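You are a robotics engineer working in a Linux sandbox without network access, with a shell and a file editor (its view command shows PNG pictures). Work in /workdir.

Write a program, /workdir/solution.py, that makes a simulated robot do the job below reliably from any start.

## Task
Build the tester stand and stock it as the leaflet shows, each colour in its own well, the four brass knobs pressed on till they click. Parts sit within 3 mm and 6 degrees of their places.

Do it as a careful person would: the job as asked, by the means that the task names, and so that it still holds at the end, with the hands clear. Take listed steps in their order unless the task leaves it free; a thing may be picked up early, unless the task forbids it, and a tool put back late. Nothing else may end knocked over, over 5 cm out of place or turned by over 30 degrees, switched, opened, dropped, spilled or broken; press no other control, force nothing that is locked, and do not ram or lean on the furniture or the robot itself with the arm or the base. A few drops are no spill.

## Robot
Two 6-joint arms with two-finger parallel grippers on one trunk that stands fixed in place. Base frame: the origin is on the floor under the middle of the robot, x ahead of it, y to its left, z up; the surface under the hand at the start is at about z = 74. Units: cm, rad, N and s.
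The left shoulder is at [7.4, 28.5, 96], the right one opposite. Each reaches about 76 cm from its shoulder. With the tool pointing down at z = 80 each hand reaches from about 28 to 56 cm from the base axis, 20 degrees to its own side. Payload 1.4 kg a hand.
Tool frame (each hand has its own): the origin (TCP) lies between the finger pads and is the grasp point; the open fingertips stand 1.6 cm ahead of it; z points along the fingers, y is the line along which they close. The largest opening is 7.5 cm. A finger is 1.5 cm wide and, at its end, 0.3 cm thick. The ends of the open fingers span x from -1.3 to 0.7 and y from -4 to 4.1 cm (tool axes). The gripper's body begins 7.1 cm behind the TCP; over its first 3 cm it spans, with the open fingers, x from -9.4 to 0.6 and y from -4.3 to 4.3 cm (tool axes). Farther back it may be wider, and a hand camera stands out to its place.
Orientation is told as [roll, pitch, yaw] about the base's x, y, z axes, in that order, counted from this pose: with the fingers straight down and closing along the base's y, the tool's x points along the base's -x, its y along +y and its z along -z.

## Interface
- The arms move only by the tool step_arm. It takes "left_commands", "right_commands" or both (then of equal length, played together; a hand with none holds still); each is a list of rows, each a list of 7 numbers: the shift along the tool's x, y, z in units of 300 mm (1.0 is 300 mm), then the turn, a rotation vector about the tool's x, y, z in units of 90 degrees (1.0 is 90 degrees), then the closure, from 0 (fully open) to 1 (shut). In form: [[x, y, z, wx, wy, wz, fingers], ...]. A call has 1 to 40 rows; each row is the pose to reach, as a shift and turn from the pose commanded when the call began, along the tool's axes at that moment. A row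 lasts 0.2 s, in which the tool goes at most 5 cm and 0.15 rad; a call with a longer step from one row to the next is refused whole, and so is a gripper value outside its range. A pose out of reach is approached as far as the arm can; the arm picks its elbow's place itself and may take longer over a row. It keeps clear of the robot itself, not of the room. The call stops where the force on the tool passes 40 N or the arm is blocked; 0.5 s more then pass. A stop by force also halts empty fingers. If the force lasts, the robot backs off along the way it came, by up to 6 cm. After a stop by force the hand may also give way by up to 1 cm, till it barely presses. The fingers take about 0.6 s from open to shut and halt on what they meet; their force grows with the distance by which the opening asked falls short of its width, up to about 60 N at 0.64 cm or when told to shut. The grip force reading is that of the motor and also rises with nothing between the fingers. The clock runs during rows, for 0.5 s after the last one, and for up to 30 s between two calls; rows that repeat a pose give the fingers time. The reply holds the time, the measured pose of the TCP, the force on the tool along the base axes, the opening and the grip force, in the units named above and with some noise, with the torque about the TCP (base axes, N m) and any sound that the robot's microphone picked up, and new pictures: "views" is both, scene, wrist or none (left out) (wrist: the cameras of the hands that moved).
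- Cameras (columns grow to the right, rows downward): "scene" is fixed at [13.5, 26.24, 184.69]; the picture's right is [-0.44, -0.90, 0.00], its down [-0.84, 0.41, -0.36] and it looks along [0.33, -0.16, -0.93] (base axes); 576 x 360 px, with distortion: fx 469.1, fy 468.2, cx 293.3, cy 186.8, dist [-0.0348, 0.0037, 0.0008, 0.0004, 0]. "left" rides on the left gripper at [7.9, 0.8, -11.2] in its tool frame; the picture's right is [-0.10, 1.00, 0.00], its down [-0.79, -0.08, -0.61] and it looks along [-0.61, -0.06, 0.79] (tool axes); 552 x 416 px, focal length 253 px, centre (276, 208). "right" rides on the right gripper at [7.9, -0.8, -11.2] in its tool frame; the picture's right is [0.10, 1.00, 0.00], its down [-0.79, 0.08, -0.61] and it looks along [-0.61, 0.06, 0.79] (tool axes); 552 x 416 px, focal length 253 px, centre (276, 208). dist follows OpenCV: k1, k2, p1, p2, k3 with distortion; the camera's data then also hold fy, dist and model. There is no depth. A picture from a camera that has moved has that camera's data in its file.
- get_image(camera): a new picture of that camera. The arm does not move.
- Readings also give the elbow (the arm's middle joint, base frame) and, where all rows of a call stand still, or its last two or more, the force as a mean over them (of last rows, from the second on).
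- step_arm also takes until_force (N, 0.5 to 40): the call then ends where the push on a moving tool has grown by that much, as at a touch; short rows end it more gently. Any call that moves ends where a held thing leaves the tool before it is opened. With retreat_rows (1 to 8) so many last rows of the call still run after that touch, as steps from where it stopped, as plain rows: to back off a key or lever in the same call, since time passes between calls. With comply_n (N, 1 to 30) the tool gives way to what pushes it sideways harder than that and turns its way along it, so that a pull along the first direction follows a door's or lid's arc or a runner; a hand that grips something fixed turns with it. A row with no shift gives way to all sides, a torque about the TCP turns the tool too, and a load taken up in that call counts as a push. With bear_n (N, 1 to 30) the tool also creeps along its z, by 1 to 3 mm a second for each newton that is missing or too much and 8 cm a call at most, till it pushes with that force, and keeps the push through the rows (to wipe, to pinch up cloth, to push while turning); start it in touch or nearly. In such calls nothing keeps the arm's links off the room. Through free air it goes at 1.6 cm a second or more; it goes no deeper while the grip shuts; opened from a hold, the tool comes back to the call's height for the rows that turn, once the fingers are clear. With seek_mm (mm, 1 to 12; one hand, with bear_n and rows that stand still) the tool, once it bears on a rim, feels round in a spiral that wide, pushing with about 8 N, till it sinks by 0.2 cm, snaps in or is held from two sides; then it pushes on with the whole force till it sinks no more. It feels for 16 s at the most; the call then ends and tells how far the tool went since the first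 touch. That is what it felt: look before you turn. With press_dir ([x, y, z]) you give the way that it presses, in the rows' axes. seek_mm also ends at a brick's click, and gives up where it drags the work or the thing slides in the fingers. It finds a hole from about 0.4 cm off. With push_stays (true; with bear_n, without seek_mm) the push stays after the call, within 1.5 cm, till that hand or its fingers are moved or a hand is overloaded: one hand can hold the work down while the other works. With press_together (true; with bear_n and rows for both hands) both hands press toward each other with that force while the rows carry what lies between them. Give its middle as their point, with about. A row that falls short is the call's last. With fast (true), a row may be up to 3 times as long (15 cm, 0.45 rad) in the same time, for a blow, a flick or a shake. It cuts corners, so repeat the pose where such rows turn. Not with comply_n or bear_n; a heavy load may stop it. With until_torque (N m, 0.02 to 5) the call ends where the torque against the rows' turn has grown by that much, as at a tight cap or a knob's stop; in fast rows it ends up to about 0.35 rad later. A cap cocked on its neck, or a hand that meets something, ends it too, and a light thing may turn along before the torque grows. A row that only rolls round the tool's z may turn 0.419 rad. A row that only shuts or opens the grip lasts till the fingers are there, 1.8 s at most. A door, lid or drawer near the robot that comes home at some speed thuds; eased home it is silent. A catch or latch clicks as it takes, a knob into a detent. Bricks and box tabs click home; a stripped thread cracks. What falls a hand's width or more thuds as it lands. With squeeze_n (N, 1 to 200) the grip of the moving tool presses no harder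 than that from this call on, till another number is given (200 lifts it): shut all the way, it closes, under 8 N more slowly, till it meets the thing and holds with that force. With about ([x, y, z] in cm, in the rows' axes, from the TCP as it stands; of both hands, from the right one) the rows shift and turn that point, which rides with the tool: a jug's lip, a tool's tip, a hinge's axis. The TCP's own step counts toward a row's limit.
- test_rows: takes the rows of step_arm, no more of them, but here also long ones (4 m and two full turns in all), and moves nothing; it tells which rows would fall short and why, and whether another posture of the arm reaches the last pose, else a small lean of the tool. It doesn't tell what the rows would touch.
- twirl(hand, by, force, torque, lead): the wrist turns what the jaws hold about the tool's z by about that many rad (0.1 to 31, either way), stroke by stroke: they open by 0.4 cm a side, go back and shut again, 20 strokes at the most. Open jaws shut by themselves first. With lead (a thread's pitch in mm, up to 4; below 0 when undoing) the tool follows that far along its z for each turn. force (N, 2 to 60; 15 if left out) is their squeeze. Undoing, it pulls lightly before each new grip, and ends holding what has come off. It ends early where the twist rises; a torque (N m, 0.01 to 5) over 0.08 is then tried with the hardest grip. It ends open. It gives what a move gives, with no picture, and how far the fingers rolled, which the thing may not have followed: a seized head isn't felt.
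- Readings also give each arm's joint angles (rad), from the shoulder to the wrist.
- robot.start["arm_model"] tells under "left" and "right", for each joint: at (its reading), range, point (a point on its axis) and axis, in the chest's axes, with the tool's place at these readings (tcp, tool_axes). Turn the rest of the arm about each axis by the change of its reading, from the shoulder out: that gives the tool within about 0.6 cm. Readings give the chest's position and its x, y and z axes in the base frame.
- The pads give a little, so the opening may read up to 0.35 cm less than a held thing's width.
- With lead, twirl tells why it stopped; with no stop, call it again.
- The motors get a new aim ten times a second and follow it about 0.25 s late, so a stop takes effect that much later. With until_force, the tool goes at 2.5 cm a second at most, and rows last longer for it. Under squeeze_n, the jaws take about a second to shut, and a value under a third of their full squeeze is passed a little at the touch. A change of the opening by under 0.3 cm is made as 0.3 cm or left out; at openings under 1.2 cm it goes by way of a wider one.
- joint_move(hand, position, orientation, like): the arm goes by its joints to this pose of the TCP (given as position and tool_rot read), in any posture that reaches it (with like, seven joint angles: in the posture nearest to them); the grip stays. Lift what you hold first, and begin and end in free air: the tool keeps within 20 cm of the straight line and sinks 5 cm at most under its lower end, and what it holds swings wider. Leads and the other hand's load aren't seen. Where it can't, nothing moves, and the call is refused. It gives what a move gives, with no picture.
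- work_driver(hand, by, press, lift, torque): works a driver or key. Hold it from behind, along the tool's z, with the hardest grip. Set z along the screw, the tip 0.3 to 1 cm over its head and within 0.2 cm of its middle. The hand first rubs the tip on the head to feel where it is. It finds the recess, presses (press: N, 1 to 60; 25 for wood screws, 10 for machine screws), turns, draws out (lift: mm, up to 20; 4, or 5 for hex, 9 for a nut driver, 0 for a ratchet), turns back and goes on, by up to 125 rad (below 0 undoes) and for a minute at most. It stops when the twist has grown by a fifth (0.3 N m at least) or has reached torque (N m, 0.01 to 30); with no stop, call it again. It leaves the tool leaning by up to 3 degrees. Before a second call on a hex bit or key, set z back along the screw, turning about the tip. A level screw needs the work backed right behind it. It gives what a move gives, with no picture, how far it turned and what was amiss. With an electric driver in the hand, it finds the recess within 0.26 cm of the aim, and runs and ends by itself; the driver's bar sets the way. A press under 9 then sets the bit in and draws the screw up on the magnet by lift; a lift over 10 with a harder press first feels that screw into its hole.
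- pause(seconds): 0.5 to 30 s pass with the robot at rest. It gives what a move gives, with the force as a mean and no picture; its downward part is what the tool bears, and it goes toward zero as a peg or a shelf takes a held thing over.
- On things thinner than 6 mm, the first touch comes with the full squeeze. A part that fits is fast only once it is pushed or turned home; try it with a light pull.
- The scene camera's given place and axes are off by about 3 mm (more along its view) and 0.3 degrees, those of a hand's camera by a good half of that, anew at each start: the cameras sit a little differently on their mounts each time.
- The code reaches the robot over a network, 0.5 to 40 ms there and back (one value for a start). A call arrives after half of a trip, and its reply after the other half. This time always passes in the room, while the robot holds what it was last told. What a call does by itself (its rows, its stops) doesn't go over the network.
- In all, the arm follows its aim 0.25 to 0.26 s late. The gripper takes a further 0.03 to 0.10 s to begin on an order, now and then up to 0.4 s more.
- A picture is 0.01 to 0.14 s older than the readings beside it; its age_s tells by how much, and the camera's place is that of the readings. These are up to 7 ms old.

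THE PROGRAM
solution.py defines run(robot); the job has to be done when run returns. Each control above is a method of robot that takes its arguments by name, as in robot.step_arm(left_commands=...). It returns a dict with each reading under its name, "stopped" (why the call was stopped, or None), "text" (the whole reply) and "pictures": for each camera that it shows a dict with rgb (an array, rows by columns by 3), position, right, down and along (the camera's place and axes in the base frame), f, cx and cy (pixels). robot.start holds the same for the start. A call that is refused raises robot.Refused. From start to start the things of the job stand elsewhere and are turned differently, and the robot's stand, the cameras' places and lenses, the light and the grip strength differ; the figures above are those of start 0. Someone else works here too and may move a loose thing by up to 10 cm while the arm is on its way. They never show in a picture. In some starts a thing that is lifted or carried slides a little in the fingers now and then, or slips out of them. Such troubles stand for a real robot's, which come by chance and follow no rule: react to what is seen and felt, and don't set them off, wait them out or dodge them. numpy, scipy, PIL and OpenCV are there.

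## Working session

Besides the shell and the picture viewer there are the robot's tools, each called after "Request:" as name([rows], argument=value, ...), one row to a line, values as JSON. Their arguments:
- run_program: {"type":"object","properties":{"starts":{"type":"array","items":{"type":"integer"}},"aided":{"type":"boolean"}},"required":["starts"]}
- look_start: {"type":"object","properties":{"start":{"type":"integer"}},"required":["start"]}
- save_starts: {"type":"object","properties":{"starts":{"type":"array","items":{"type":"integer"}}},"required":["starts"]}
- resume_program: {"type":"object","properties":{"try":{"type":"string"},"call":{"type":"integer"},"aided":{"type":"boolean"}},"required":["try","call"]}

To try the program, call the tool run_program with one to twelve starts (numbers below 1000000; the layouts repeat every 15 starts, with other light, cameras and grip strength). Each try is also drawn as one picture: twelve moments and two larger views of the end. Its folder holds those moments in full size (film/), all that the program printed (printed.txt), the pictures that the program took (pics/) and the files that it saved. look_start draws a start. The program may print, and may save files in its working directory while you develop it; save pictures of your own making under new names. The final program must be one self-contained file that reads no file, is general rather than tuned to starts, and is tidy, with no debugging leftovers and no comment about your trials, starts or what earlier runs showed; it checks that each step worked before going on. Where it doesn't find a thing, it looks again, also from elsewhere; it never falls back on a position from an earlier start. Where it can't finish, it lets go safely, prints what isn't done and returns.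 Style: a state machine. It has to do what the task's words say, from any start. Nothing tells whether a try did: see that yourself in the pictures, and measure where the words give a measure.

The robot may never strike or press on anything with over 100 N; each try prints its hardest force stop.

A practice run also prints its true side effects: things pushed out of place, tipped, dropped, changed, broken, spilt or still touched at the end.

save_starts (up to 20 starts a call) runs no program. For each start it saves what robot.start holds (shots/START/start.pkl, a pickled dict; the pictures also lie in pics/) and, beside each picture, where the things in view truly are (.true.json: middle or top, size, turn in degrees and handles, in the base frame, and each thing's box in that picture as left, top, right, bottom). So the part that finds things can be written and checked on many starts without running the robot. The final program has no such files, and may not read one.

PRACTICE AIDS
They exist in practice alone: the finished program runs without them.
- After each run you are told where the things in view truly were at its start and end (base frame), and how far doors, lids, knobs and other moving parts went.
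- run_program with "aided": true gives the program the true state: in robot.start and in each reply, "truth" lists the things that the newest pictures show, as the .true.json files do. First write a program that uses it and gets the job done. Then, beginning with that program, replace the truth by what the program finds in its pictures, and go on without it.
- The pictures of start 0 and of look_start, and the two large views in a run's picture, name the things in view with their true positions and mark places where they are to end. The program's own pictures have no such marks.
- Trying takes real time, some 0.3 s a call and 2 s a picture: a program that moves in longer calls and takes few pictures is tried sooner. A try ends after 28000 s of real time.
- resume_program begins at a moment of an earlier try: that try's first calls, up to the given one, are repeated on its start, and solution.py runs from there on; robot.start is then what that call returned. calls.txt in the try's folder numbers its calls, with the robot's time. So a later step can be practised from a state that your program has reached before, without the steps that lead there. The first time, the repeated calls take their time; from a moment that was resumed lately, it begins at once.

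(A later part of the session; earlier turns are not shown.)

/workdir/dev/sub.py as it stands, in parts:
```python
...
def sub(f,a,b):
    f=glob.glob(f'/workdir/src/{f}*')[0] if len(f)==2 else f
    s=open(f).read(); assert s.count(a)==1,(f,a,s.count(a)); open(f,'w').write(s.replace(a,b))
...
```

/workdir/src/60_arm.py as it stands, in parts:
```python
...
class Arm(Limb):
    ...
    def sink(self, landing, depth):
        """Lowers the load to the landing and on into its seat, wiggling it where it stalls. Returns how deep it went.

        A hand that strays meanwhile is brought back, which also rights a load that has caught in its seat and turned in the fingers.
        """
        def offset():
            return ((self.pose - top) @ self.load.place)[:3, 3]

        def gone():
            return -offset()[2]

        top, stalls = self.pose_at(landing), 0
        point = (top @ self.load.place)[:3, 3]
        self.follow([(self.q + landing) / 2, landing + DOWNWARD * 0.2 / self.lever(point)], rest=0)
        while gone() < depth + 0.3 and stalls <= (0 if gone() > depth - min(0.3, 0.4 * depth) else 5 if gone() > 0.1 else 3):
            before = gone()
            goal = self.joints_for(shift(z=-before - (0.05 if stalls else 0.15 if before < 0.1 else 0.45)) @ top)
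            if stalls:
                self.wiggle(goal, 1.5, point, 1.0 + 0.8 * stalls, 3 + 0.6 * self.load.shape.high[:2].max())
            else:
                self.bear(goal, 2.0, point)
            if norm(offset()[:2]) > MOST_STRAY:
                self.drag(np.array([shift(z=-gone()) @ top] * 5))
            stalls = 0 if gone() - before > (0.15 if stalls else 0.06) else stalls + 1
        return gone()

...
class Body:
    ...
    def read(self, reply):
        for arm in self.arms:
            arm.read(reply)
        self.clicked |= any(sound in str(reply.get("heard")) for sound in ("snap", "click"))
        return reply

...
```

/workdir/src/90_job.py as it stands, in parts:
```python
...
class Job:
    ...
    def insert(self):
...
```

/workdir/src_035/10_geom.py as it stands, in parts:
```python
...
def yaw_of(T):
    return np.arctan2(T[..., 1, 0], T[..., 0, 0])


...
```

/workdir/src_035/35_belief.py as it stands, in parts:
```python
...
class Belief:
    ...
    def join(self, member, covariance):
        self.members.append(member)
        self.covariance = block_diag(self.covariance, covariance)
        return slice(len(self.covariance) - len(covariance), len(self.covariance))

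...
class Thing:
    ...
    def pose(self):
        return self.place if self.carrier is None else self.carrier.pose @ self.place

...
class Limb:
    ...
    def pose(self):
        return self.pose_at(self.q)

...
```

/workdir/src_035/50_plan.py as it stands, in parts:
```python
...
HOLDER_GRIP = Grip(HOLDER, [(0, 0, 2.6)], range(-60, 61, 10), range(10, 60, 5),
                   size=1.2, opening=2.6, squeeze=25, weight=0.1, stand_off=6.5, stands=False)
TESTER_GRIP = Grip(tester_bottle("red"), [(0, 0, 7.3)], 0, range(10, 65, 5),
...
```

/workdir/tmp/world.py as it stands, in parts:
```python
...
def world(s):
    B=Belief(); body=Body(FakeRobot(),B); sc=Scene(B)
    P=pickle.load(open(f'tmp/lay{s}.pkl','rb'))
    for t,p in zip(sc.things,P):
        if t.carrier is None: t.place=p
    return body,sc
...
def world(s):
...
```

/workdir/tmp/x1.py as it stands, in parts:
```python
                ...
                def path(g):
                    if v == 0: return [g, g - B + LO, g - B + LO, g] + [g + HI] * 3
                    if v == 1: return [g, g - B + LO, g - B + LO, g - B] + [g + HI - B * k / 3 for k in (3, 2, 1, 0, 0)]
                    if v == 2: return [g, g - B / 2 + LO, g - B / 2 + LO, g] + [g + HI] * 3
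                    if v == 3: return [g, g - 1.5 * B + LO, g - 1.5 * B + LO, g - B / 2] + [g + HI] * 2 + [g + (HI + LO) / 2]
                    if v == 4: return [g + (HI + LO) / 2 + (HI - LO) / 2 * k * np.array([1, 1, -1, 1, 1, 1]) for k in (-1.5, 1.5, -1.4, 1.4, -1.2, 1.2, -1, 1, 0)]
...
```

```bash
cd /workdir && cat src/40_vision.py
```

```text
# ---------------------------------------------------------------- pictures

CAMERA_PLACE = np.array([7.9, 0.8, -11.2])
CAMERA_AXES = np.array([[-0.096, 0.9954, 0.001], [-0.786, -0.076, -0.6135], [-0.6107, -0.059, 0.7897]])
FINGER = np.array([(0.65, 0.0, 1.3), (0.65, 0.3, 1.3), (-0.7, 0.0, 1.5), (-0.7, 0.3, 1.5), (0.65, 0.7, -1.6), (-3.1, 0.0, -1.6),
                   (0.65, 2.4, -5.2), (-5.2, 0.0, -3.9), (0.65, 2.4, -7.1), (0.65, 0.0, -7.1), (-5.2, 0.0, -7.1)])
COLOURS = {"walnut": (0.62, 0.44, 0.33), "shaded walnut": (0.4, 0.28, 0.2), "maple": (1.1, 0.93, 0.7), "maroon": (0.34, 0.15, 0.15),
           "grey": (0.56, 0.58, 0.6), "brass": (0.6, 0.46, 0.17), "coffee": (0.25, 0.19, 0.16), "print": (0.45, 0.35, 0.31),
           "lid": (0.65, 0.6, 0.59), "label": (0.6, 0.53, 0.38),
           "green": (0.33, 0.68, 0.32), "orange": (1.1, 0.66, 0.37), "blue": (0.26, 0.41, 0.85),
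           "pink": (1.02, 0.63, 0.78), "purple": (0.6, 0.38, 0.85), "red": (0.78, 0.26, 0.24)}


def nominal_mount(side):
    m = MIRROR[side]
    axes = CAMERA_AXES * [1, m, 1] * np.array([m, 1, 1])[:, None]
    return frame(Rotation.from_matrix(axes.T).as_matrix(), CAMERA_PLACE * [1, m, 1])


def chroma(rgb):
    return rgb / (np.sum(rgb, -1, keepdims=True) + 1e-6)


def likeness(rgb, name):
    """How much white-balanced colours look like the named one, from 0 to 1."""
    wanted = np.array(COLOURS[name])
    leeway = 0.02 + 0.25 * norm(chroma(wanted) - 1 / 3)
    lightness = np.log((rgb.sum(-1) + 0.03) / wanted.sum()) / (0.15 + 4 * leeway)
    return np.exp(-0.5 * ((chroma(rgb) - chroma(wanted)) ** 2).sum(-1) / leeway ** 2 - 0.5 * lightness ** 2)


class Picture:
    """A hand camera's picture. It is of use until that arm moves."""

    def __init__(self, data, limb, white=None):
        rgb = np.asarray(data["rgb"], np.float32)
        self.camera, self.focal = limb.camera, data["f"]
        self.centre = np.array([data["cx"] - 0.5, data["cy"] - 0.5])
        self.size = np.array(rgb.shape[1::-1])
        self.white = np.percentile(rgb[:self.size[1] // 2:4, ::4], 90, axis=(0, 1)).astype(np.float32) if white is None else white
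        self.colour, self.colour_maps = rgb / self.white, {}
        self.smooth = cv2.GaussianBlur(self.colour ** 0.8, (0, 0), 0.6)
        self.blocked = np.zeros(rgb.shape[:2], np.uint8)
        self.block_fingers(limb, 4)
        self.block_out(limb, [(0.7, y, z) for y in (-6.5, 6.5) for z in (-6.7, -11.0)], 4)

    def pixels(self, in_camera):
        return in_camera[..., :2] / np.maximum(in_camera[..., 2:], 0.5) * self.focal + self.centre

    def index(self, pixels):
        whole = np.clip(pixels.round().astype(int), 0, self.size - 1)
        return whole[..., 1], whole[..., 0]

    def block_out(self, limb, in_tool, margin):
        points = apply(inv(self.camera.pose) @ limb.pose, in_tool)
        if points[:, 2].min() > 0.5:
            hull = cv2.convexHull(np.clip(self.pixels(points), -5000, 5000).round().astype(np.int32))
            cv2.fillConvexPoly(self.blocked, hull, 1)
            cv2.polylines(self.blocked, [hull], True, 1, 2 * margin + 1)

    def block_spheres(self, centres, radii):
        for point, radius in zip(apply(inv(self.camera.pose), centres), radii):
            if point[2] > radius + 1:
                cv2.circle(self.blocked, self.pixels(point).round().astype(int).tolist(), int(self.focal * radius / point[2]), 1, -1)

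    def block_fingers(self, limb, margin):
        for sign in (1, -1):
            finger = (FINGER + [0, limb.width / 2, 0]) * [1, sign, 1]
            for part in (finger[:6], finger[4:]):
                self.block_out(limb, part, margin)

    def shows(self, pixels):
        return ((pixels > 3) & (pixels < self.size - 4)).all(-1) & (self.blocked[self.index(pixels)] == 0)

    @cached_property
    def response(self):
        """For eight directions, the strength of the best edge across it within three pixels."""
        gx, gy = (cv2.Sobel(self.smooth, cv2.CV_32F, *order) / 8 for order in ((1, 0), (0, 1)))
        xx, xy, yy = (gx * gx).sum(2), (gx * gy).sum(2), (gy * gy).sum(2)
        strength = np.minimum(np.sqrt(xx + yy) / 0.08, 1) * (self.blocked == 0)
        direction = np.arctan2(2 * xy, xx - yy)
        disc = cv2.getStructuringElement(cv2.MORPH_ELLIPSE, (7, 7))
        maps = [strength * np.maximum(np.cos(direction - k * np.pi / 4), 0) ** 2 for k in range(8)]
        return np.array([cv2.GaussianBlur(cv2.dilate(m, disc), (0, 0), 1.5) for m in maps])

    def colour_scores(self, colour, in_camera):
        if colour not in self.colour_maps:
            scores = np.where(self.blocked, 0, cv2.blur(likeness(self.colour, colour), (3, 3)) - 0.2)
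            scores[[0, -1]] = scores[:, [0, -1]] = 0
            self.colour_maps[colour] = scores
        return self.colour_maps[colour][self.index(self.pixels(in_camera))]

    def project(self, T, edges):
        """Edge samples under one pose in the camera's axes, or a stack of poses: points, pixels and normals."""
        points = apply(T, edges[:, :3])
        pixels = self.pixels(points)
        along = self.pixels(apply(T, edges[:, :3] + 0.01 * edges[:, 3:])) - pixels
        along /= norm(along, axis=-1, keepdims=True) + 1e-12
        return points, pixels, along[..., ::-1] * (-1, 1)

    def edge_scores(self, poses, edges):
        _, pixels, normals = self.project(poses, edges)
        bins = np.round(np.arctan2(normals[..., 1], normals[..., 0]) * 8 / np.pi).astype(int) % 8
        return np.where(self.shows(pixels), self.response[(bins, *self.index(pixels))] - 0.3, 0).mean(-1), pixels

    def nearest_edges(self, pixels, normals, reach):
        """Along each normal, the offset of the likeliest edge within reach pixels, and how clear it is (0 to 1)."""
        offsets = np.arange(-reach - 1.5, reach + 1.6, 0.5)
        tangents = normals[:, ::-1] * (1, -1)
        profile = 0
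        for aside in (-1, 0, 1):
            at = (pixels[:, None] + offsets[:, None] * normals[:, None] + aside * tangents[:, None]).astype(np.float32)
            profile = profile + cv2.remap(self.smooth, at[..., 0], at[..., 1], cv2.INTER_LINEAR, borderMode=cv2.BORDER_REPLICATE) / 3
        slope = norm(profile[:, 2:] - profile[:, :-2], axis=2)
        before, here, after, offsets = slope[:, :-2], slope[:, 1:-1], slope[:, 2:], offsets[2:-2]
        merit = np.sqrt(here) * ((here >= before) & (here >= after)) * np.exp(-0.5 * (offsets / reach) ** 2)
        best = np.arange(len(pixels)), merit.argmax(1)
        fine = 0.25 * (before[best] - after[best]) / np.minimum(before[best] - 2 * here[best] + after[best], -1e-9)
        clarity = np.clip((here[best] - 0.015) / 0.06, 0, 1) * (merit[best] > 0)
        return offsets[best[1]] + np.clip(fine, -0.5, 0.5), clarity


def distinct_best(scores, pixels, apart, keep):
    chosen = []
    for i in np.argsort(-scores)[:300]:
        if all(np.abs(pixels[i] - pixels[k]).mean() > apart for k in chosen):
            chosen.append(i)
        if len(chosen) == keep:
            break
    return chosen


class Fit:
    """Matches the edges of things that move as one to a picture.

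    The unknown is a twist of the first thing as the camera sees it; the belief, and any slack, hold it to zero.
    Misses count in pixels or, close up, in units of FINEST cm.
    """

    INDEPENDENT, FINEST = 20, 0.07

    def __init__(self, picture, group, others=(), slack=0):
        self.picture, self.thing, self.slack = picture, group[0], slack
        back = inv(self.thing.pose)
        self.group = [(t, back @ t.pose) for t in group]
        self.solids = self.group + [(t, back @ t.pose) for t in others if t not in group]
        self.guess = inv(back @ picture.camera.pose)
        self.H = self.thing.sensitivity_from(picture.camera)
        self.prior = self.thing.belief.spread(self.H) + spreads(0.015, 0.05) + slack
        self.x = np.zeros(6)
        self.edges = self.visible_edges()
        points, pixels, _ = picture.project(self.guess, self.edges)
        self.count = int((picture.shows(pixels) & (points[:, 2] > 1)).sum())
        self.share = self.surprise = 0

    @property
    def relative(self):
        return self.guess @ twist(self.x)

    def unhidden(self, points, solids):
        eye, clear = inv(self.relative)[:3, 3], np.ones(len(points), bool)
        for thing, T in solids:
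            back = inv(T)
            clear &= ~thing.shape.hides(apply(back, points), apply(back, eye))
        return clear

    def visible_edges(self):
        eye, edges = inv(self.relative)[:3, 3], []
        for thing, T in self.group:
            own = thing.shape.edges_from(apply(inv(T), eye))
            edges.append(np.hstack([apply(T, own[:, :3]), own[:, 3:] @ T[:3, :3].T]))
        edges = np.vstack(edges)
        return edges[self.unhidden(edges[:, :3], self.solids)]

    def refine(self, x, reaches):
        """The twist that puts the edges on those nearby, with the rows, misses and weights of that match."""
        picture, information = self.picture, np.linalg.inv(self.prior)
        for reach in reaches:
            points, pixels, normals = picture.project(self.guess @ twist(x), self.edges)
            seen = picture.shows(pixels) & (points[:, 2] > 1)
            if seen.sum() < 6:
                return x, np.zeros((0, 6)), np.zeros(0), np.zeros(0), np.zeros(0)
            own, normals = self.edges[seen, :3], normals[seen]
            grain = np.maximum(self.FINEST * picture.focal / points[seen, 2:], 1)
            offsets, clarity = picture.nearest_edges(pixels[seen], normals * grain, reach)
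            targets, normals = pixels[seen] + offsets[:, None] * normals * grain, normals / grain
            for _ in range(4):
                T = self.guess @ twist(x)
                points = apply(T, own)
                misses = ((targets - picture.pixels(points)) * normals).sum(1)
                pull = np.c_[normals, -(normals * points[:, :2]).sum(1) / points[:, 2]] * picture.focal / points[:, 2:]
                J = np.c_[pull @ self.guess[:3, :3], np.cross(own, pull @ T[:3, :3])]
                weights = clarity / (1 + (misses / (0.25 * reach)) ** 2) / (0.4 * reach) ** 2
                step = np.linalg.solve(J.T @ (J * weights[:, None]) + information, J.T @ (weights * misses) - information @ x)
                x, misses = x + step, misses - J @ step
        return x, J, misses, weights, clarity

    def starts(self):
        """The guess and, if the edges may be far from it, the best of many random twists."""
        def poses_at(xs):
            return self.guess @ frame(Rotation.from_rotvec(xs[:, 3:]).as_matrix(), xs[:, :3])

        edges = self.edges[self.picture.shows(self.picture.project(self.guess, self.edges)[1])]
        edges = edges[::max(1, len(edges) // 70)]
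        draws = np.random.default_rng(0).multivariate_normal(np.zeros(6), self.prior, 2400, method="eigh")
        scatter = np.median(norm(self.picture.pixels(apply(poses_at(draws[:30]), edges[:, :3])).std(0), axis=1))
        if scatter < 1.5:
            return [np.zeros(6)], (4, 2.5)
        xs = 1.3 * draws[:int(25 * scatter ** 2)]
        if scatter > 6:
            best = xs[distinct_best(*self.picture.edge_scores(poses_at(xs), edges), 4, 8)]
            xs = (best[:, None] + 0.3 * draws[:200]).reshape(-1, 6)
        return [np.zeros(6)] + list(xs[distinct_best(*self.picture.edge_scores(poses_at(xs), edges), 2.5, 5)]), (6, 4, 2.5)

    def run(self):
        if self.count < 8:
            return self
        information, best = np.linalg.inv(self.prior), -np.inf
        starts, reaches = self.starts()
        for x in starts:
            x, _, misses, _, clarity = self.refine(x, reaches)
            merit = (clarity * np.exp(-0.5 * (misses / 0.6) ** 2) - 0.25).sum() - 0.5 * x @ information @ x
            if merit > best:
                best, self.x = merit, x
        self.edges = self.visible_edges()
        self.x, J, misses, weights, clarity = self.refine(self.x, (2.5, 1.5, 1.5))
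        self.count = len(misses)
        self.share = ((np.abs(misses) < 0.8) & (clarity > 0.1)).sum() / max(self.count, 1)
        weights = weights * min(1, self.INDEPENDENT / max(self.count, 1))
        self.weight, self.pull = J.T @ (J * weights[:, None]), J.T @ (weights * (misses + J @ self.x))
        estimate = np.linalg.solve(self.weight + information, self.pull)
        self.surprise = np.sqrt(estimate @ information @ estimate)
        return self

    def tint(self):
        """How well the colours agree where the things should show them; None if none is in sight."""
        agreement = []
        for thing, T in self.group:
            for colour, points in thing.shape.spots.items():
                points = apply(T, points)
                pixels = self.picture.pixels(apply(self.relative, points))
                seen = self.picture.shows(pixels) & self.unhidden(points, [s for s in self.solids if s[0] is not thing])
                agreement += list(likeness(self.picture.colour[self.picture.index(pixels[seen])], colour))
        return np.mean(agreement) if agreement else None

    def accept(self, slack=0):
        self.thing.loosen(self.slack + slack)
        posterior = np.linalg.inv(self.weight + np.linalg.inv(self.prior + slack))
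        self.thing.belief.learn(self.H, self.prior + slack, posterior @ self.pull, posterior)


def likely_places(picture, group, places, keep=4):
    """Of many places for the group's first thing, those where colours and edges agree best with the picture."""
    back, to_camera = inv(group[0].pose), inv(picture.camera.pose)
    middles = apply(to_camera, places[:, :3, 3] + 2 * UP)
    pixels = picture.pixels(middles)
    places = places[(middles[:, 2] > 3) & ((pixels > -60) & (pixels < picture.size + 60)).all(1)]
    if len(places) == 0:
        return []
    tints = np.hstack([picture.colour_scores(colour, apply(to_camera @ places, apply(back @ thing.pose, points)))
                       for thing in group for colour, points in thing.shape.spots.items()]).mean(1)
    order = np.argsort(-tints)[:2500]
    places, tints = places[order], tints[order]
    group[0].place = places[0]
    edges = Fit(picture, group).edges
    scores, pixels = picture.edge_scores(to_camera @ places, edges[::max(1, len(edges) // 80)])
    return places[distinct_best(scores + tints, pixels, 6, keep)]
```

```bash
cd /workdir && python3 - <<'EOF'
import sys; sys.path.insert(0,'dev')
from sub import *
sub('50','size=1.2, opening=2.6, squeeze=25, weight=0.1, stand_off=6.5','size=1.2, opening=2.6, squeeze=50, weight=0.1, stand_off=6.5')
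sub('60','''        while gone() < depth + 0.3 and stalls <= (0 if gone() > depth - min(0.3, 0.4 * depth) else 5 if gone() > 0.1 else 3):
            before = gone()
''','''        for _ in range(16):
            before = gone()
            if before > depth + 0.3 or stalls > (0 if before > depth - min(0.3, 0.4 * depth) else 5 if before > 0.1 else 3):
                break
''')
EOF
cat tmp/plan1.py; cat src/57_steps.py; ls tmp/lay*
```

```text
exec(open('tmp/world.py').read())
def go(sh):
    h=sh.thing.home; sh.thing.place=sh.pose; sh.thing.shoved_from(h)
def simulate(s):
    body,sc=world(s); out=[]; t0=time.time(); arms=body.arms
    S=leaflet_steps(sc,list(sc.testers.values())); n=0
    while S and n<40:
        n+=1
        if len(sc.group(sc.rack))==1 and astray(sc.rack,sc.rack.pose):
            sh=shove_back(arms,sc,sc.rack) or clearing_shove(arms,sc)
            out.append(f'[back {sh and sh.thing.name} {sh and round(sh.grasp.cost)}]')
            if sh: go(sh); continue
        st=S[0]; g=grasp_for(arms,sc,st)
        if g.cost>EASY_ENOUGH and st.stopover: S.insert(0,Step(st.thing,st.stopover)); st.stopover=None; continue
        if g.cost>EASY_ENOUGH:
            t1=time.time(); sh=helpful_shove(arms,sc,st,g.cost) or np.isinf(g.cost) and clearing_shove(arms,sc)
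            if sh:
                d=sh.pose[:2,3]-sh.thing.pose[:2,3]; out.append(f'[{g.cost:.0f}:{sh.thing.name[:4]} {d[0]:.0f},{d[1]:.0f},{np.degrees(yaw_of(sh.pose)-yaw_of(sh.thing.pose)):.0f} {sh.grasp.arm.side[0]}{sh.grasp.cost:.0f}]'); go(sh); continue
        e=[g.arm.joints_for(shift(z=l)@p@h)[2] for (p,l),h in zip(st.sites,g.holds)]
        if g.cost>2 or min(e)<.95: out.append(f'{st.thing.name[:3]}{g.arm.side[0].upper()}{g.cost:.1f}@{np.degrees(np.arccos(-g.holds[0][2,2])):.0f}({e[0]:.2f},{e[1]:.2f})')
        st.thing.carrier,st.thing.place,st.thing.seat=st.seat.carrier,st.seat.place,st.seat; S.pop(0)
    off=inv(sc.base.home)@sc.base.pose
    print(s,' '.join(out),f'base {norm(off[:2,3]):.1f}/{np.degrees(yaw_of(off)):.0f} {time.time()-t0:.0f}s',flush=True)
for s in map(int,sys.argv[1:]): simulate(s)


# ---------------------------------------------------------------- the steps, and making them possible

LIFT, EASY_ENOUGH, SHOVE_COST = 1.0, 3.0, 2.0
MAY_STAY_CM, MAY_STAY_TURN = 4.2, rad(26)


class Step:
    """Putting one thing into its seat. With a stopover it may change hands there; an interim step only parks it."""

    def __init__(self, thing, seat, stopover=None, clicks=False, interim=False):
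        self.thing, self.seat, self.stopover, self.clicks, self.interim = thing, seat, stopover, clicks, interim

    @property
    def sites(self):
        depth = self.thing.seat.depth if self.thing.seat else 0.0
        return [(self.thing.pose, depth + LIFT), (self.seat.pose, self.seat.depth + LIFT)]

    def error(self):
        """How far the thing is from its seat, in cm and degrees; a round thing may face any way."""
        off = inv(self.seat.pose) @ self.thing.pose
        return norm(off[:3, 3]), np.degrees(tilt_of(off) if self.thing.grip.round else norm(rotvec(off[:3, :3])))

    @property
    def done(self):
        return self.thing.settled and self.thing.seat is self.seat

    def seated(self):
        if not (self.thing.known and self.seat.carrier.known):
            return False
        distance, degrees = self.error()
        return distance < 0.35 and degrees < 5.5


def leaflet_steps(scene, testers):
    base, (right, left) = scene.base, scene.panels
    left_slot, right_slot = (Seat(base, shift(SLOT_X, y, BASE_TOP - PANEL_DEPTH), PANEL_DEPTH) for y in SIDE_YS)
    pins = [Seat(panel, shift(x, 0, z + SHELF_TOP), PIN - SHELF_TOP) for x, z in PINS[::-1] for panel in (left, right)]
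    wells = [Seat(shelf, shift(x, y, SHELF_TOP - WELL_DEPTH), WELL_DEPTH)
             for shelf, x in ((scene.upper, UPPER_WELL_X), (scene.lower, 0)) for y in WELL_YS]
    holes = [Seat(base, shift(FRONT_ROW_X, y, BASE_TOP - PEG), PEG) for y in HOLDER_YS]
    return [Step(right, right_slot, stopover=left_slot), Step(left, left_slot),
            Step(scene.lower, ShelfSeat(base, scene.panels, PINS[0], 0)),
            Step(scene.upper, ShelfSeat(base, scene.panels, PINS[1], UPPER_HOLE_X)),
            *(Step(knob, pin, clicks=True) for knob, pin in zip(scene.knobs, pins)),
            Step(scene.board, Seat(scene.upper, shift(BOARD_SLOT_X, 0, SHELF_TOP - BOARD_DEPTH), BOARD_DEPTH)),
            *map(Step, testers, wells), *map(Step, scene.holders, holes),
            Step(scene.jar, Seat(base, shift(FRONT_ROW_X, JAR_Y, BASE_TOP - JAR_DEPTH), JAR_DEPTH))]


def grasp_for(arms, scene, step):
    return best_grasp(arms, step.thing, [(*site, scene.known(without=[step.thing])) for site in step.sites])


def righting_grasp(arms, scene, thing):
    """A grasp of a fallen thing that lets it be stood up; failing that, any grasp."""
    site = shift(z=-0.55) @ thing.pose, LIFT, scene.known(without=[thing])
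    best = min((Grasp(arm, thing, [site, (flat(*arm.middle[:2]), LIFT, [])]) for arm in arms), key=lambda grasp: grasp.cost)
    return best if best.cost < 8 else best_grasp(arms, thing, [site])


def resting_place(arm, scene, origin):
    """The handiest seat for the load, where it came from or on a free spot, and the cost of working there.

    A fallen thing that can't be stood up in this grasp is laid down again where a better grasp has room.
    """
    thing, grip, things, fallen = arm.load, arm.load.grip, scene.known(without=[arm.load]), on_its_side(origin.pose)
    postures = [np.eye(4)] * grip.stands + [thing.shape.lying] * int(fallen)
    seats = [origin] + [Seat(None, pose) for posture in postures for pose in scene.free_spots(thing, arm.side, posture)]
    poses = np.array([seat.pose for seat in seats])
    costs = awkwardness(arm, poses @ inv(thing.place), origin.depth + LIFT, grip, things)
    extra = norm((poses - thing.pose)[:, :2, 3], axis=1) / 10 + [5 * bool(seat.depth) for seat in seats]
    if fallen:
        better = grip.fallen.poses[grip.fallen.costs.argmin()]
        extra += np.where(on_its_side(poses), 4 + awkwardness(arm, poses @ better, LIFT, grip, things), 0)
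    best = np.argmin(costs + extra)
    return seats[best], costs[best]


def astray(thing, poses, share=1.0):
    """Whether the thing would be too far from where it was found to be left there."""
    off = inv(thing.home) @ poses
    return (norm(off[..., :2, 3], axis=-1) > share * MAY_STAY_CM) | (np.abs(yaw_of(off)) > share * MAY_STAY_TURN)


def slide(start, end, shares):
    """Poses on the table between two others."""
    shares = np.asarray(shares)[..., None]
    turn = wrap(yaw_of(end) - yaw_of(start))
    return frame(rot_z(yaw_of(start) + shares[..., 0] * turn), start[..., :3, 3] * (1 - shares) + end[..., :3, 3] * shares)


class Shove:
    """Sliding something over the table to a new pose."""

    def __init__(self, arms, scene, thing, pose):
        self.thing, self.pose = thing, pose
        sites = [(thing.pose, 0.4, scene.known(without=[thing])), (pose, 0.4, scene.known(without=scene.group(thing)))]
        self.grasp = best_grasp(arms, thing, sites)


def crowding(scene, poses):
    """A cost for the base at each pose: the finished stand would be in the way of a hand that has yet to pull the rack."""
    rack = scene.rack
    if len(scene.group(rack)) == 1 and not astray(rack, rack.pose):
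        return np.zeros(len(poses))
    hold = rack.pose @ tool_pose((-2, np.mean(POCKET_YS), RACK_TOP), 0, rad(42))
    pulls = (0, 0 if rack.shoved else -3)
    centres = apply(inv(poses), np.vstack([apply(shift(x) @ hold, BODY_SPHERES[:, :3]) for x in pulls]))
    gaps = STAND.distance(centres.reshape(-1, 3)).reshape(len(poses), len(pulls), -1) - BODY_SPHERES[:, 3]
    return 3 * np.clip(1 - gaps.min((1, 2)) / 2.0, 0, 2)


def shove_choices(arms, scene, thing):
    """Poses to which a thing on the table might be slid, the present one first, and the cost of each."""
    if thing.grip is None or thing.grip.round:
        return thing.pose[None], np.zeros(1)
    dx, dy, turn = grid((0, 2, -2, -3.8, -6.5, -10), (0, -1.5, 1.5, -3.5, 3.5, 6.5), (0, -6, 6, -14, 14, -24, 24, -38, 38))
    poses = flat(thing.pose[0, 3] + dx, thing.pose[1, 3] + dy, yaw_of(thing.pose) + rad(turn))
    room = np.minimum(*(scene.room_around(thing, slide(thing.pose, poses, np.full(len(poses), share))) for share in (0.5, 1)))
    costs = SHOVE_COST + np.hypot(dx, dy) / 8 + np.abs(turn) / (20 if thing is scene.base else 50)
    if thing in (scene.base, scene.rack):
        costs += (4 if thing is scene.base else 1.5) * SHOVE_COST * astray(thing, poses)
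    if thing is scene.base:
        costs += crowding(scene, poses)
    holds, others = thing.grip.poses, scene.known(without=[thing])
    costs += np.min([awkwardness(arm, thing.pose @ holds, 0.4, thing.grip, others)
                     + awkwardness(arm, poses[:, None] @ holds, 0.4, thing.grip) for arm in arms], (0, 2))
    costs[0] = 0
    free = (room >= min(1.5, room[0])) & np.isfinite(costs)
    return poses[free], costs[free]


def helpful_shove(arms, scene, step, present_cost):
    """A shove of the part, of what it stands in or of the base that makes the step worth the while; or None."""
    def cost_with(places):
        before = [root.place for root in roots]
        for root, place in zip(roots, places):
            root.place = place
        cost = grasp_for(arms, scene, step).cost
        for root, place in zip(roots, before):
            root.place = place
        return cost

    grip, ends = step.thing.grip, (step.thing.root, step.seat.carrier.root)
    roots = list(dict.fromkeys(ends))
    choices = [shove_choices(arms, scene, root) for root in roots]
    holds = grip.spins[::4, None] @ grip.poses
    tables = [[price[:, None] + sum(awkwardness(arm, (poses @ inv(root.pose) @ pose)[:, None, None] @ holds, lift, grip).min(1)
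                                    for end, (pose, lift) in zip(ends, step.sites) if end is root)
               for root, (poses, price) in zip(roots, choices)] for arm in arms]
    for _ in range(60):
        totals = np.array([grip.costs + sum(table.min(0) for table in own) for own in tables])
        arm, hold = np.unravel_index(totals.argmin(), totals.shape)
        picks = [table[:, hold].argmin() for table in tables[arm]]
        if not totals[arm, hold] < present_cost:
            break
        if not any(picks):
            tables[arm][0][0, hold] = np.inf
            continue
        which = np.flatnonzero(picks)[0]
        shove = Shove(arms, scene, roots[which], choices[which][0][picks[which]])
        if shove.grasp.cost < 6 and cost_with([poses[pick] for (poses, _), pick in zip(choices, picks)]) < min(present_cost - SHOVE_COST, 8):
            return shove
        for own in tables:
            own[which][picks[which]] = np.inf
    return None


def clearing_shove(arms, scene):
    """A shove of the base that makes room for a hand at the rack; or None."""
    poses, costs = shove_choices(arms, scene, scene.base)
    crowded = crowding(scene, poses)
    for i in sorted(np.flatnonzero(crowded < crowded[0] - 1), key=costs.__getitem__)[:20]:
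        shove = Shove(arms, scene, scene.base, poses[i])
        if shove.grasp.cost < 6:
            return shove
    return None


def shove_back(arms, scene, thing):
    """The easiest shove that takes a thing back near to where it was found; or None."""
    shoves = [Shove(arms, scene, thing, pose) for pose in slide(thing.pose, thing.home, np.linspace(0.2, 1, 9))
              if not astray(thing, pose, 0.8) and scene.room_around(thing, pose[None])[0] > 0.3]
    return min((shove for shove in shoves if np.isfinite(shove.grasp.cost)), key=lambda shove: shove.grasp.cost, default=None)
tmp/lay.py
tmp/lay0.pkl
tmp/lay1.pkl
tmp/lay10.pkl
tmp/lay11.pkl
tmp/lay12.pkl
tmp/lay13.pkl
tmp/lay14.pkl
tmp/lay2.pkl
tmp/lay2.py
tmp/lay3.pkl
tmp/lay4.pkl
tmp/lay5.pkl
tmp/lay6.pkl
tmp/lay7.pkl
tmp/lay8.pkl
tmp/lay9.pkl
```

```bash
cd /workdir && cat tmp/world.py; python3 - <<'EOF'
exec(open('tmp/world.py').read())
for s in range(15):
    body,sc=world(s)
    f=lambda t:f"{t.pose[0,3]:5.1f} {t.pose[1,3]:5.1f} {np.degrees(yaw_of(t.pose)):4.0f}"
    print(s,'|'.join(f(t) for t in (sc.base,sc.rack,sc.upper,sc.lower,sc.tray,sc.easel)),'|',f(sc.jar)[:11])
for s in range(15):
    body,sc=world(s)
    print(s,' | '.join(f"{t.pose[0,3]:5.1f} {t.pose[1,3]:5.1f}" for t in sc.testers.values()))
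EOF
```

```text
exec(open('dev/S.py').read())
class FakeRobot:
    def __init__(s):
        s.start=dict(left_position=[29,30,101],left_tool_rot=[0,0,0],left_width=7.5,right_position=[29,-31,101],right_tool_rot=[0,0,0],right_width=7.5,text='')
def world(s):
    B=Belief(); body=Body(FakeRobot(),B); sc=Scene(B)
    P=pickle.load(open(f'tmp/lay{s}.pkl','rb'))
    for t,p in zip(sc.things,P):
        if t.carrier is None: t.place=p
    return body,sc
def top(things,title='',k=4.2):
    im=np.full((int(80*k),int(115*k),3),255,np.uint8); P=lambda p:(int((58-p[1])*k),int((85-p[0])*k))
    for t in things:
        for e in apply(t.pose,t.shape.edges[:,:3]): cv2.circle(im,P(e),0,(0,0,0),-1)
    for s in SHOULDER.values(): cv2.circle(im,P(s),3,(0,0,255),-1); cv2.circle(im,P(s),int(53*k),(200,200,255),1)
    cv2.putText(im,title,(3,12),0,.45,(0,0,200)); cv2.rectangle(im,(0,0),im.shape[1::-1],(128,128,128)); return im
_world=world
def world(s):
    if s<15: return _world(s)
    rng=np.random.default_rng(s); body,sc=_world(0)
    L=[pickle.load(open(f'tmp/lay{k}.pkl','rb')) for k in range(15)]
    y0=rng.uniform(-11,2); roots=[(i,t) for i,t in enumerate(sc.things) if t.carrier is None]
    for i,t in roots: t.place=None
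    for i,t in roots:
        for n in range(300):
            P=L[rng.integers(15)]; Q=L[rng.integers(15)]; e=rng.normal(size=3)*(0.6,0.6,0.03)*(1+n/60)
            t.place=flat(P[i][0,3]+e[0],y0+P[i][1,3]-P[0][1,3]+e[1]*(i>0),yaw_of(Q[i])+e[2])
            if sc.room_around(t,t.place[None])[0]>(2.5 if t.grip and t.grip.round else 1.2): break
    return body,sc
0  49.3   0.9   -6| 66.1  35.7   16| 52.0  38.4    1| 32.0  34.3    2| 56.6 -28.4   -0| 66.7  -6.5    3 |  44.8 -42.5
1  50.3 -10.6   -1| 64.8  26.1  -13| 50.2  23.7    3| 34.5  25.5   26| 58.5 -40.6  -11| 69.6 -23.1    4 |  39.0 -37.9
2  46.2   1.3    7| 62.8  35.9   11| 49.0  37.1    0| 28.4  34.4  -28| 59.7 -28.1    3| 70.6 -11.0   -6 |  34.8 -41.6
3  50.4  -7.3   -2| 65.7  23.9   11| 50.2  27.4   11| 34.0  25.8  -26| 57.1 -38.8    2| 65.5 -16.5   -3 |  35.9 -48.3
4  49.8  -3.6    7| 70.4  29.1   19| 52.8  29.9   -5| 41.3  31.5   -9| 61.1 -34.9    3| 71.4  -9.9   -6 |  43.4 -43.2
5  52.8  -3.3    4| 66.5  29.9   23| 49.2  28.8    1| 31.8  19.4   -2| 58.5 -31.1  -20| 68.3 -12.5   -4 |  44.3 -47.9
6  44.7  -2.1    1| 62.4  27.3    1| 49.8  34.8    5| 34.0  31.5   -8| 57.6 -32.9   13| 69.3 -15.4   -6 |  34.0 -46.9
7  46.3  -0.1   -7| 69.6  33.6   -4| 55.1  36.8  -11| 37.2  37.7  -24| 57.0 -28.4    8| 67.9 -11.0   -2 |  41.3 -44.6
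8  46.9  -8.2    3| 63.8  26.1   12| 48.4  27.9   -2| 34.6  26.3   -9| 60.4 -36.4    4| 69.2 -14.2   -5 |  32.0 -47.7
9  45.6  -3.8   -3| 65.4  29.5    2| 51.6  28.7   11| 34.4  32.5  -19| 58.4 -34.2  -12| 69.2 -10.2    2 |  34.6 -42.4
10  47.3  -3.8   -7| 72.3  25.7    1| 55.9  31.8   -9| 37.0  30.1   18| 57.6 -31.2    6| 67.8 -19.1   -7 |  53.5 -47.3
11  50.5  -8.1   -4| 65.3  24.2    4| 48.5  26.6    3| 29.9  23.3  -16| 59.2 -39.8   -7| 68.7 -19.2    3 |  39.1 -47.2
12  45.0  -3.3  -10| 68.9  28.3    4| 50.1  31.6    5| 35.3  29.6  -26| 58.0 -33.0  -14| 71.7  -8.4   -1 |  34.0 -40.8
13  48.7  -9.9   -2| 64.8  24.8   21| 49.8  24.3   -0| 38.2  25.8  -13| 59.7 -38.5   -9| 71.9 -16.4   -0 |  41.3 -51.3
14  52.4   1.8   12| 65.6  36.5   22| 49.3  37.3   -1| 32.2  29.5    7| 56.2 -29.0    8| 69.3  -7.8   -1 |  42.4 -41.2
0  38.3 -32.7 |  48.5 -19.8 |  36.8 -25.7 |  46.7 -25.8 |  37.2 -19.9 |  45.5 -32.3
1  33.0 -35.3 |  34.0 -29.5 |  27.2 -24.6 |  47.2 -37.8 |  36.5 -22.7 |  49.3 -46.6
2  29.4 -32.1 |  48.1 -18.7 |  41.7 -21.7 |  48.2 -24.9 |  33.4 -19.9 |  51.3 -36.4
3  28.7 -36.3 |  45.7 -27.6 |  43.1 -35.6 |  48.9 -34.8 |  34.3 -22.7 |  46.5 -41.8
4  32.0 -35.8 |  52.4 -27.8 |  38.6 -32.4 |  35.7 -24.2 |  40.8 -25.5 |  50.1 -33.5
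5  37.5 -24.3 |  47.0 -24.2 |  32.2 -31.6 |  47.1 -30.0 |  31.6 -20.5 |  47.9 -38.3
6  34.6 -38.2 |  40.6 -23.9 |  40.1 -30.0 |  47.1 -29.1 |  33.1 -22.0 |  46.1 -38.0
7  28.7 -29.5 |  43.3 -20.0 |  41.2 -30.8 |  46.9 -26.5 |  34.1 -21.1 |  47.2 -32.6
8  27.8 -32.1 |  41.5 -28.1 |  39.3 -35.4 |  48.7 -35.5 |  32.0 -23.4 |  48.5 -41.7
9  41.0 -36.2 |  47.8 -23.5 |  29.5 -19.1 |  47.1 -29.6 |  35.5 -24.4 |  48.1 -37.2
10  31.0 -32.2 |  43.2 -23.8 |  40.3 -33.9 |  47.2 -31.6 |  30.5 -20.8 |  33.3 -38.5
11  29.6 -31.3 |  47.9 -29.2 |  26.5 -23.4 |  45.7 -35.7 |  36.1 -30.4 |  49.6 -46.7
12  30.8 -29.7 |  42.4 -23.9 |  40.8 -29.7 |  46.5 -31.9 |  33.7 -23.8 |  48.6 -36.8
13  33.4 -33.7 |  50.2 -29.9 |  40.8 -37.6 |  49.3 -36.0 |  30.8 -28.3 |  46.6 -41.2
14  32.0 -29.0 |  46.4 -19.3 |  39.4 -19.3 |  46.4 -25.3 |  32.9 -20.2 |  47.0 -33.3
```

```bash
cd /workdir && cat src/10_geom.py src/20_kin.py
```

```text
from contextlib import suppress
from enum import Enum, auto
from functools import cached_property
from itertools import product

import cv2
import numpy as np
from scipy.linalg import block_diag
from scipy.optimize import linear_sum_assignment
from scipy.spatial.transform import Rotation

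TABLE = 74.0
UP = np.array([0.0, 0.0, 1.0])
rad = np.radians
norm = np.linalg.norm


# ---------------------------------------------------------------- rigid motions
# Poses are 4 x 4 matrices in cm; most of these functions also take stacks of them.

def rot_about(axis, angle):
    i, j = (axis + 1) % 3, (axis + 2) % 3
    R = np.zeros(np.shape(angle) + (3, 3))
    R[..., axis, axis] = 1
    R[..., i, i] = R[..., j, j] = np.cos(angle)
    R[..., j, i] = np.sin(angle)
    R[..., i, j] = -R[..., j, i]
    return R


def rot_x(angle):
    return rot_about(0, angle)


def rot_y(angle):
    return rot_about(1, angle)


def rot_z(angle):
    return rot_about(2, angle)


def rot(vector):
    return cv2.Rodrigues(np.asarray(vector, float))[0]


def rotvec(R):
    return Rotation.from_matrix(R).as_rotvec()


def frame(R=np.eye(3), p=(0, 0, 0)):
    T = np.zeros(np.broadcast_shapes(R.shape[:-2], np.shape(p)[:-1]) + (4, 4))
    T[..., :3, :3], T[..., :3, 3], T[..., 3, 3] = R, p, 1
    return T


def shift(x=0.0, y=0.0, z=0.0):
    return frame(p=np.stack(np.broadcast_arrays(x, y, z), -1))


def flat(x, y, yaw=0.0, z=TABLE):
    return shift(x, y, z) @ frame(rot_z(yaw))


def inv(T):
    back = np.swapaxes(T[..., :3, :3], -1, -2)
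    return frame(back, -(back @ T[..., :3, 3:])[..., 0])


def apply(T, points):
    points = np.asarray(points, float)
    moved = points @ np.swapaxes(T[..., :3, :3], -1, -2)
    return moved + (T[..., :3, 3] if points.ndim == 1 else T[..., None, :3, 3])


def twist(x):
    """The motion made of a shift x[:3] and a rotation vector x[3:]."""
    return frame(rot(x[3:]), x[:3])


def untwist(T):
    return np.r_[T[:3, 3], rotvec(T[:3, :3])]


def adjoint(T):
    """Carries a small twist from T's own axes into its parent's."""
    A = np.zeros((6, 6))
    A[:3, :3] = A[3:, 3:] = T[:3, :3]
    A[:3, 3:] = np.cross(T[:3, 3], T[:3, :3].T).T
    return A


def spreads(shifts, turns):
    """A twist's covariance from standard deviations in cm and degrees."""
    return np.diag(np.r_[np.broadcast_to(shifts, 3), rad(np.broadcast_to(turns, 3))] ** 2 + 1e-10)


def yaw_of(T):
    return np.arctan2(T[..., 1, 0], T[..., 0, 0])


def tilt_of(T):
    return np.arccos(np.clip(T[..., 2, 2], -1, 1))


def on_its_side(T):
    return tilt_of(T) > rad(60)


def wrap(angle):
    return (angle + np.pi) % (2 * np.pi) - np.pi


def grid(*axes):
    """Every combination of the given values, as one flat array for each axis."""
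    return [a.ravel() for a in np.meshgrid(*[np.atleast_1d(a).astype(float) for a in axes], indexing="ij")]


# ---------------------------------------------------------------- arm kinematics
# Joints: swing, shoulder, elbow, wrist pitch, wrist bend, roll; the same signs on both arms.

TOOL_DOWN = np.diag([-1.0, 1.0, -1.0])
SHOULDER = {"left": np.array([6.0, 30.0, 96.0]), "right": np.array([6.0, -30.0, 96.0])}
MIRROR = {"left": 1.0, "right": -1.0}
UPPER_ARM, FOREARM, WRIST_LINK = 26.4, np.array([24.5, 0.0, 6.0]), 7.4
WRIST_IN_TOOL = np.array([-4.4, 0.0, -16.63])
JOINT_LOW = np.array([-2.5, -1.535, 0.245, -1.535, -1.535, -2.059])
JOINT_HIGH = np.array([2.5, 2.059, 3.054, 1.535, 1.535, 2.059])


def linkage(side, q):
    """The tool's pose, and each joint's point and axis."""
    R1 = rot_z(q[..., 0])
    R2 = R1 @ rot_y(q[..., 1])
    R3 = R2 @ rot_y(q[..., 2] - np.pi / 2)
    R4 = R3 @ rot_y(q[..., 3] - np.pi / 2)
    R5 = R4 @ rot_x(-q[..., 4])
    R6 = R5 @ rot_z(-q[..., 5]) @ TOOL_DOWN
    shoulder = SHOULDER[side] + 2.0 * R1[..., 0]
    elbow = shoulder + UPPER_ARM * R2[..., 2]
    pitch = elbow + R3 @ FOREARM
    wrist = pitch - WRIST_LINK * R4[..., 2]
    points = np.stack([SHOULDER[side] + 0 * shoulder, shoulder, elbow, pitch, wrist, wrist], -2)
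    axes = np.stack([R1[..., 2], R1[..., 1], R1[..., 1], R1[..., 1], -R4[..., 0], -R5[..., 2]], -2)
    return frame(R6, wrist - R6 @ WRIST_IN_TOOL), points, axes


def forward(side, q):
    return linkage(side, q)[0]


def jacobian(side, q, point):
    """How a point that rides on the tool shifts (rows 0 to 2) and turns (3 to 5) with each joint."""
    _, points, axes = linkage(side, q)
    return np.vstack([np.cross(axes, point - points).T, axes.T])


def inverse(side, T):
    """The joints for a tool pose; beyond the arm's reach, the elbow comes out under its limit."""
    x, y, z = np.moveaxis(apply(T, WRIST_IN_TOOL) - SHOULDER[side], -1, 0)
    swing = np.arctan2(y, x)
    along = (rot_z(-swing) @ T[..., :3, :3])[..., 2]
    bend = -np.arcsin(np.clip(along[..., 1], -1, 1))
    lean = np.arctan2(-along[..., 0], -along[..., 2])
    out, up = np.hypot(x, y) - 2.0 + WRIST_LINK * np.sin(lean), z + WRIST_LINK * np.cos(lean)
    forearm = norm(FOREARM)
    cosine = (out ** 2 + up ** 2 - UPPER_ARM ** 2 - forearm ** 2) / (2 * UPPER_ARM * forearm)
    fold = np.arccos(np.clip(cosine, -1, 1))
    elbow = fold + np.arctan2(FOREARM[2], FOREARM[0])
    shoulder = np.arctan2(out, up) - np.arctan2(forearm * np.sin(fold), UPPER_ARM + forearm * np.cos(fold))
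    rest = np.swapaxes(rot_z(swing) @ rot_y(lean) @ rot_x(-bend), -1, -2) @ T[..., :3, :3] @ TOOL_DOWN
    pitch = lean - shoulder - elbow + np.pi
    return np.stack([swing, shoulder, elbow - 2 * np.maximum(cosine - 1, 0), pitch, bend, -yaw_of(rest)], -1)


def joint_room(q):
    """How far the tightest joint is from where it stops being of use, in rad."""
    return np.minimum(q - JOINT_LOW - [0, 0.7, 0.17, 0, 0.15, 0], JOINT_HIGH - q - [0, 0, 0.4, 0, 0.15, 0]).min(-1)


def within_reach(q, margin=0.0):
    return np.clip(q, JOINT_LOW + 0.02 + margin, JOINT_HIGH - 0.02 - margin)


def tool_pose(position, yaw=0.0, pitch=0.0):
    """Fingers down, then leant forward by pitch and turned to face yaw."""
    return frame(rot_z(yaw) @ rot_y(-np.asarray(pitch)) @ TOOL_DOWN, position)
```

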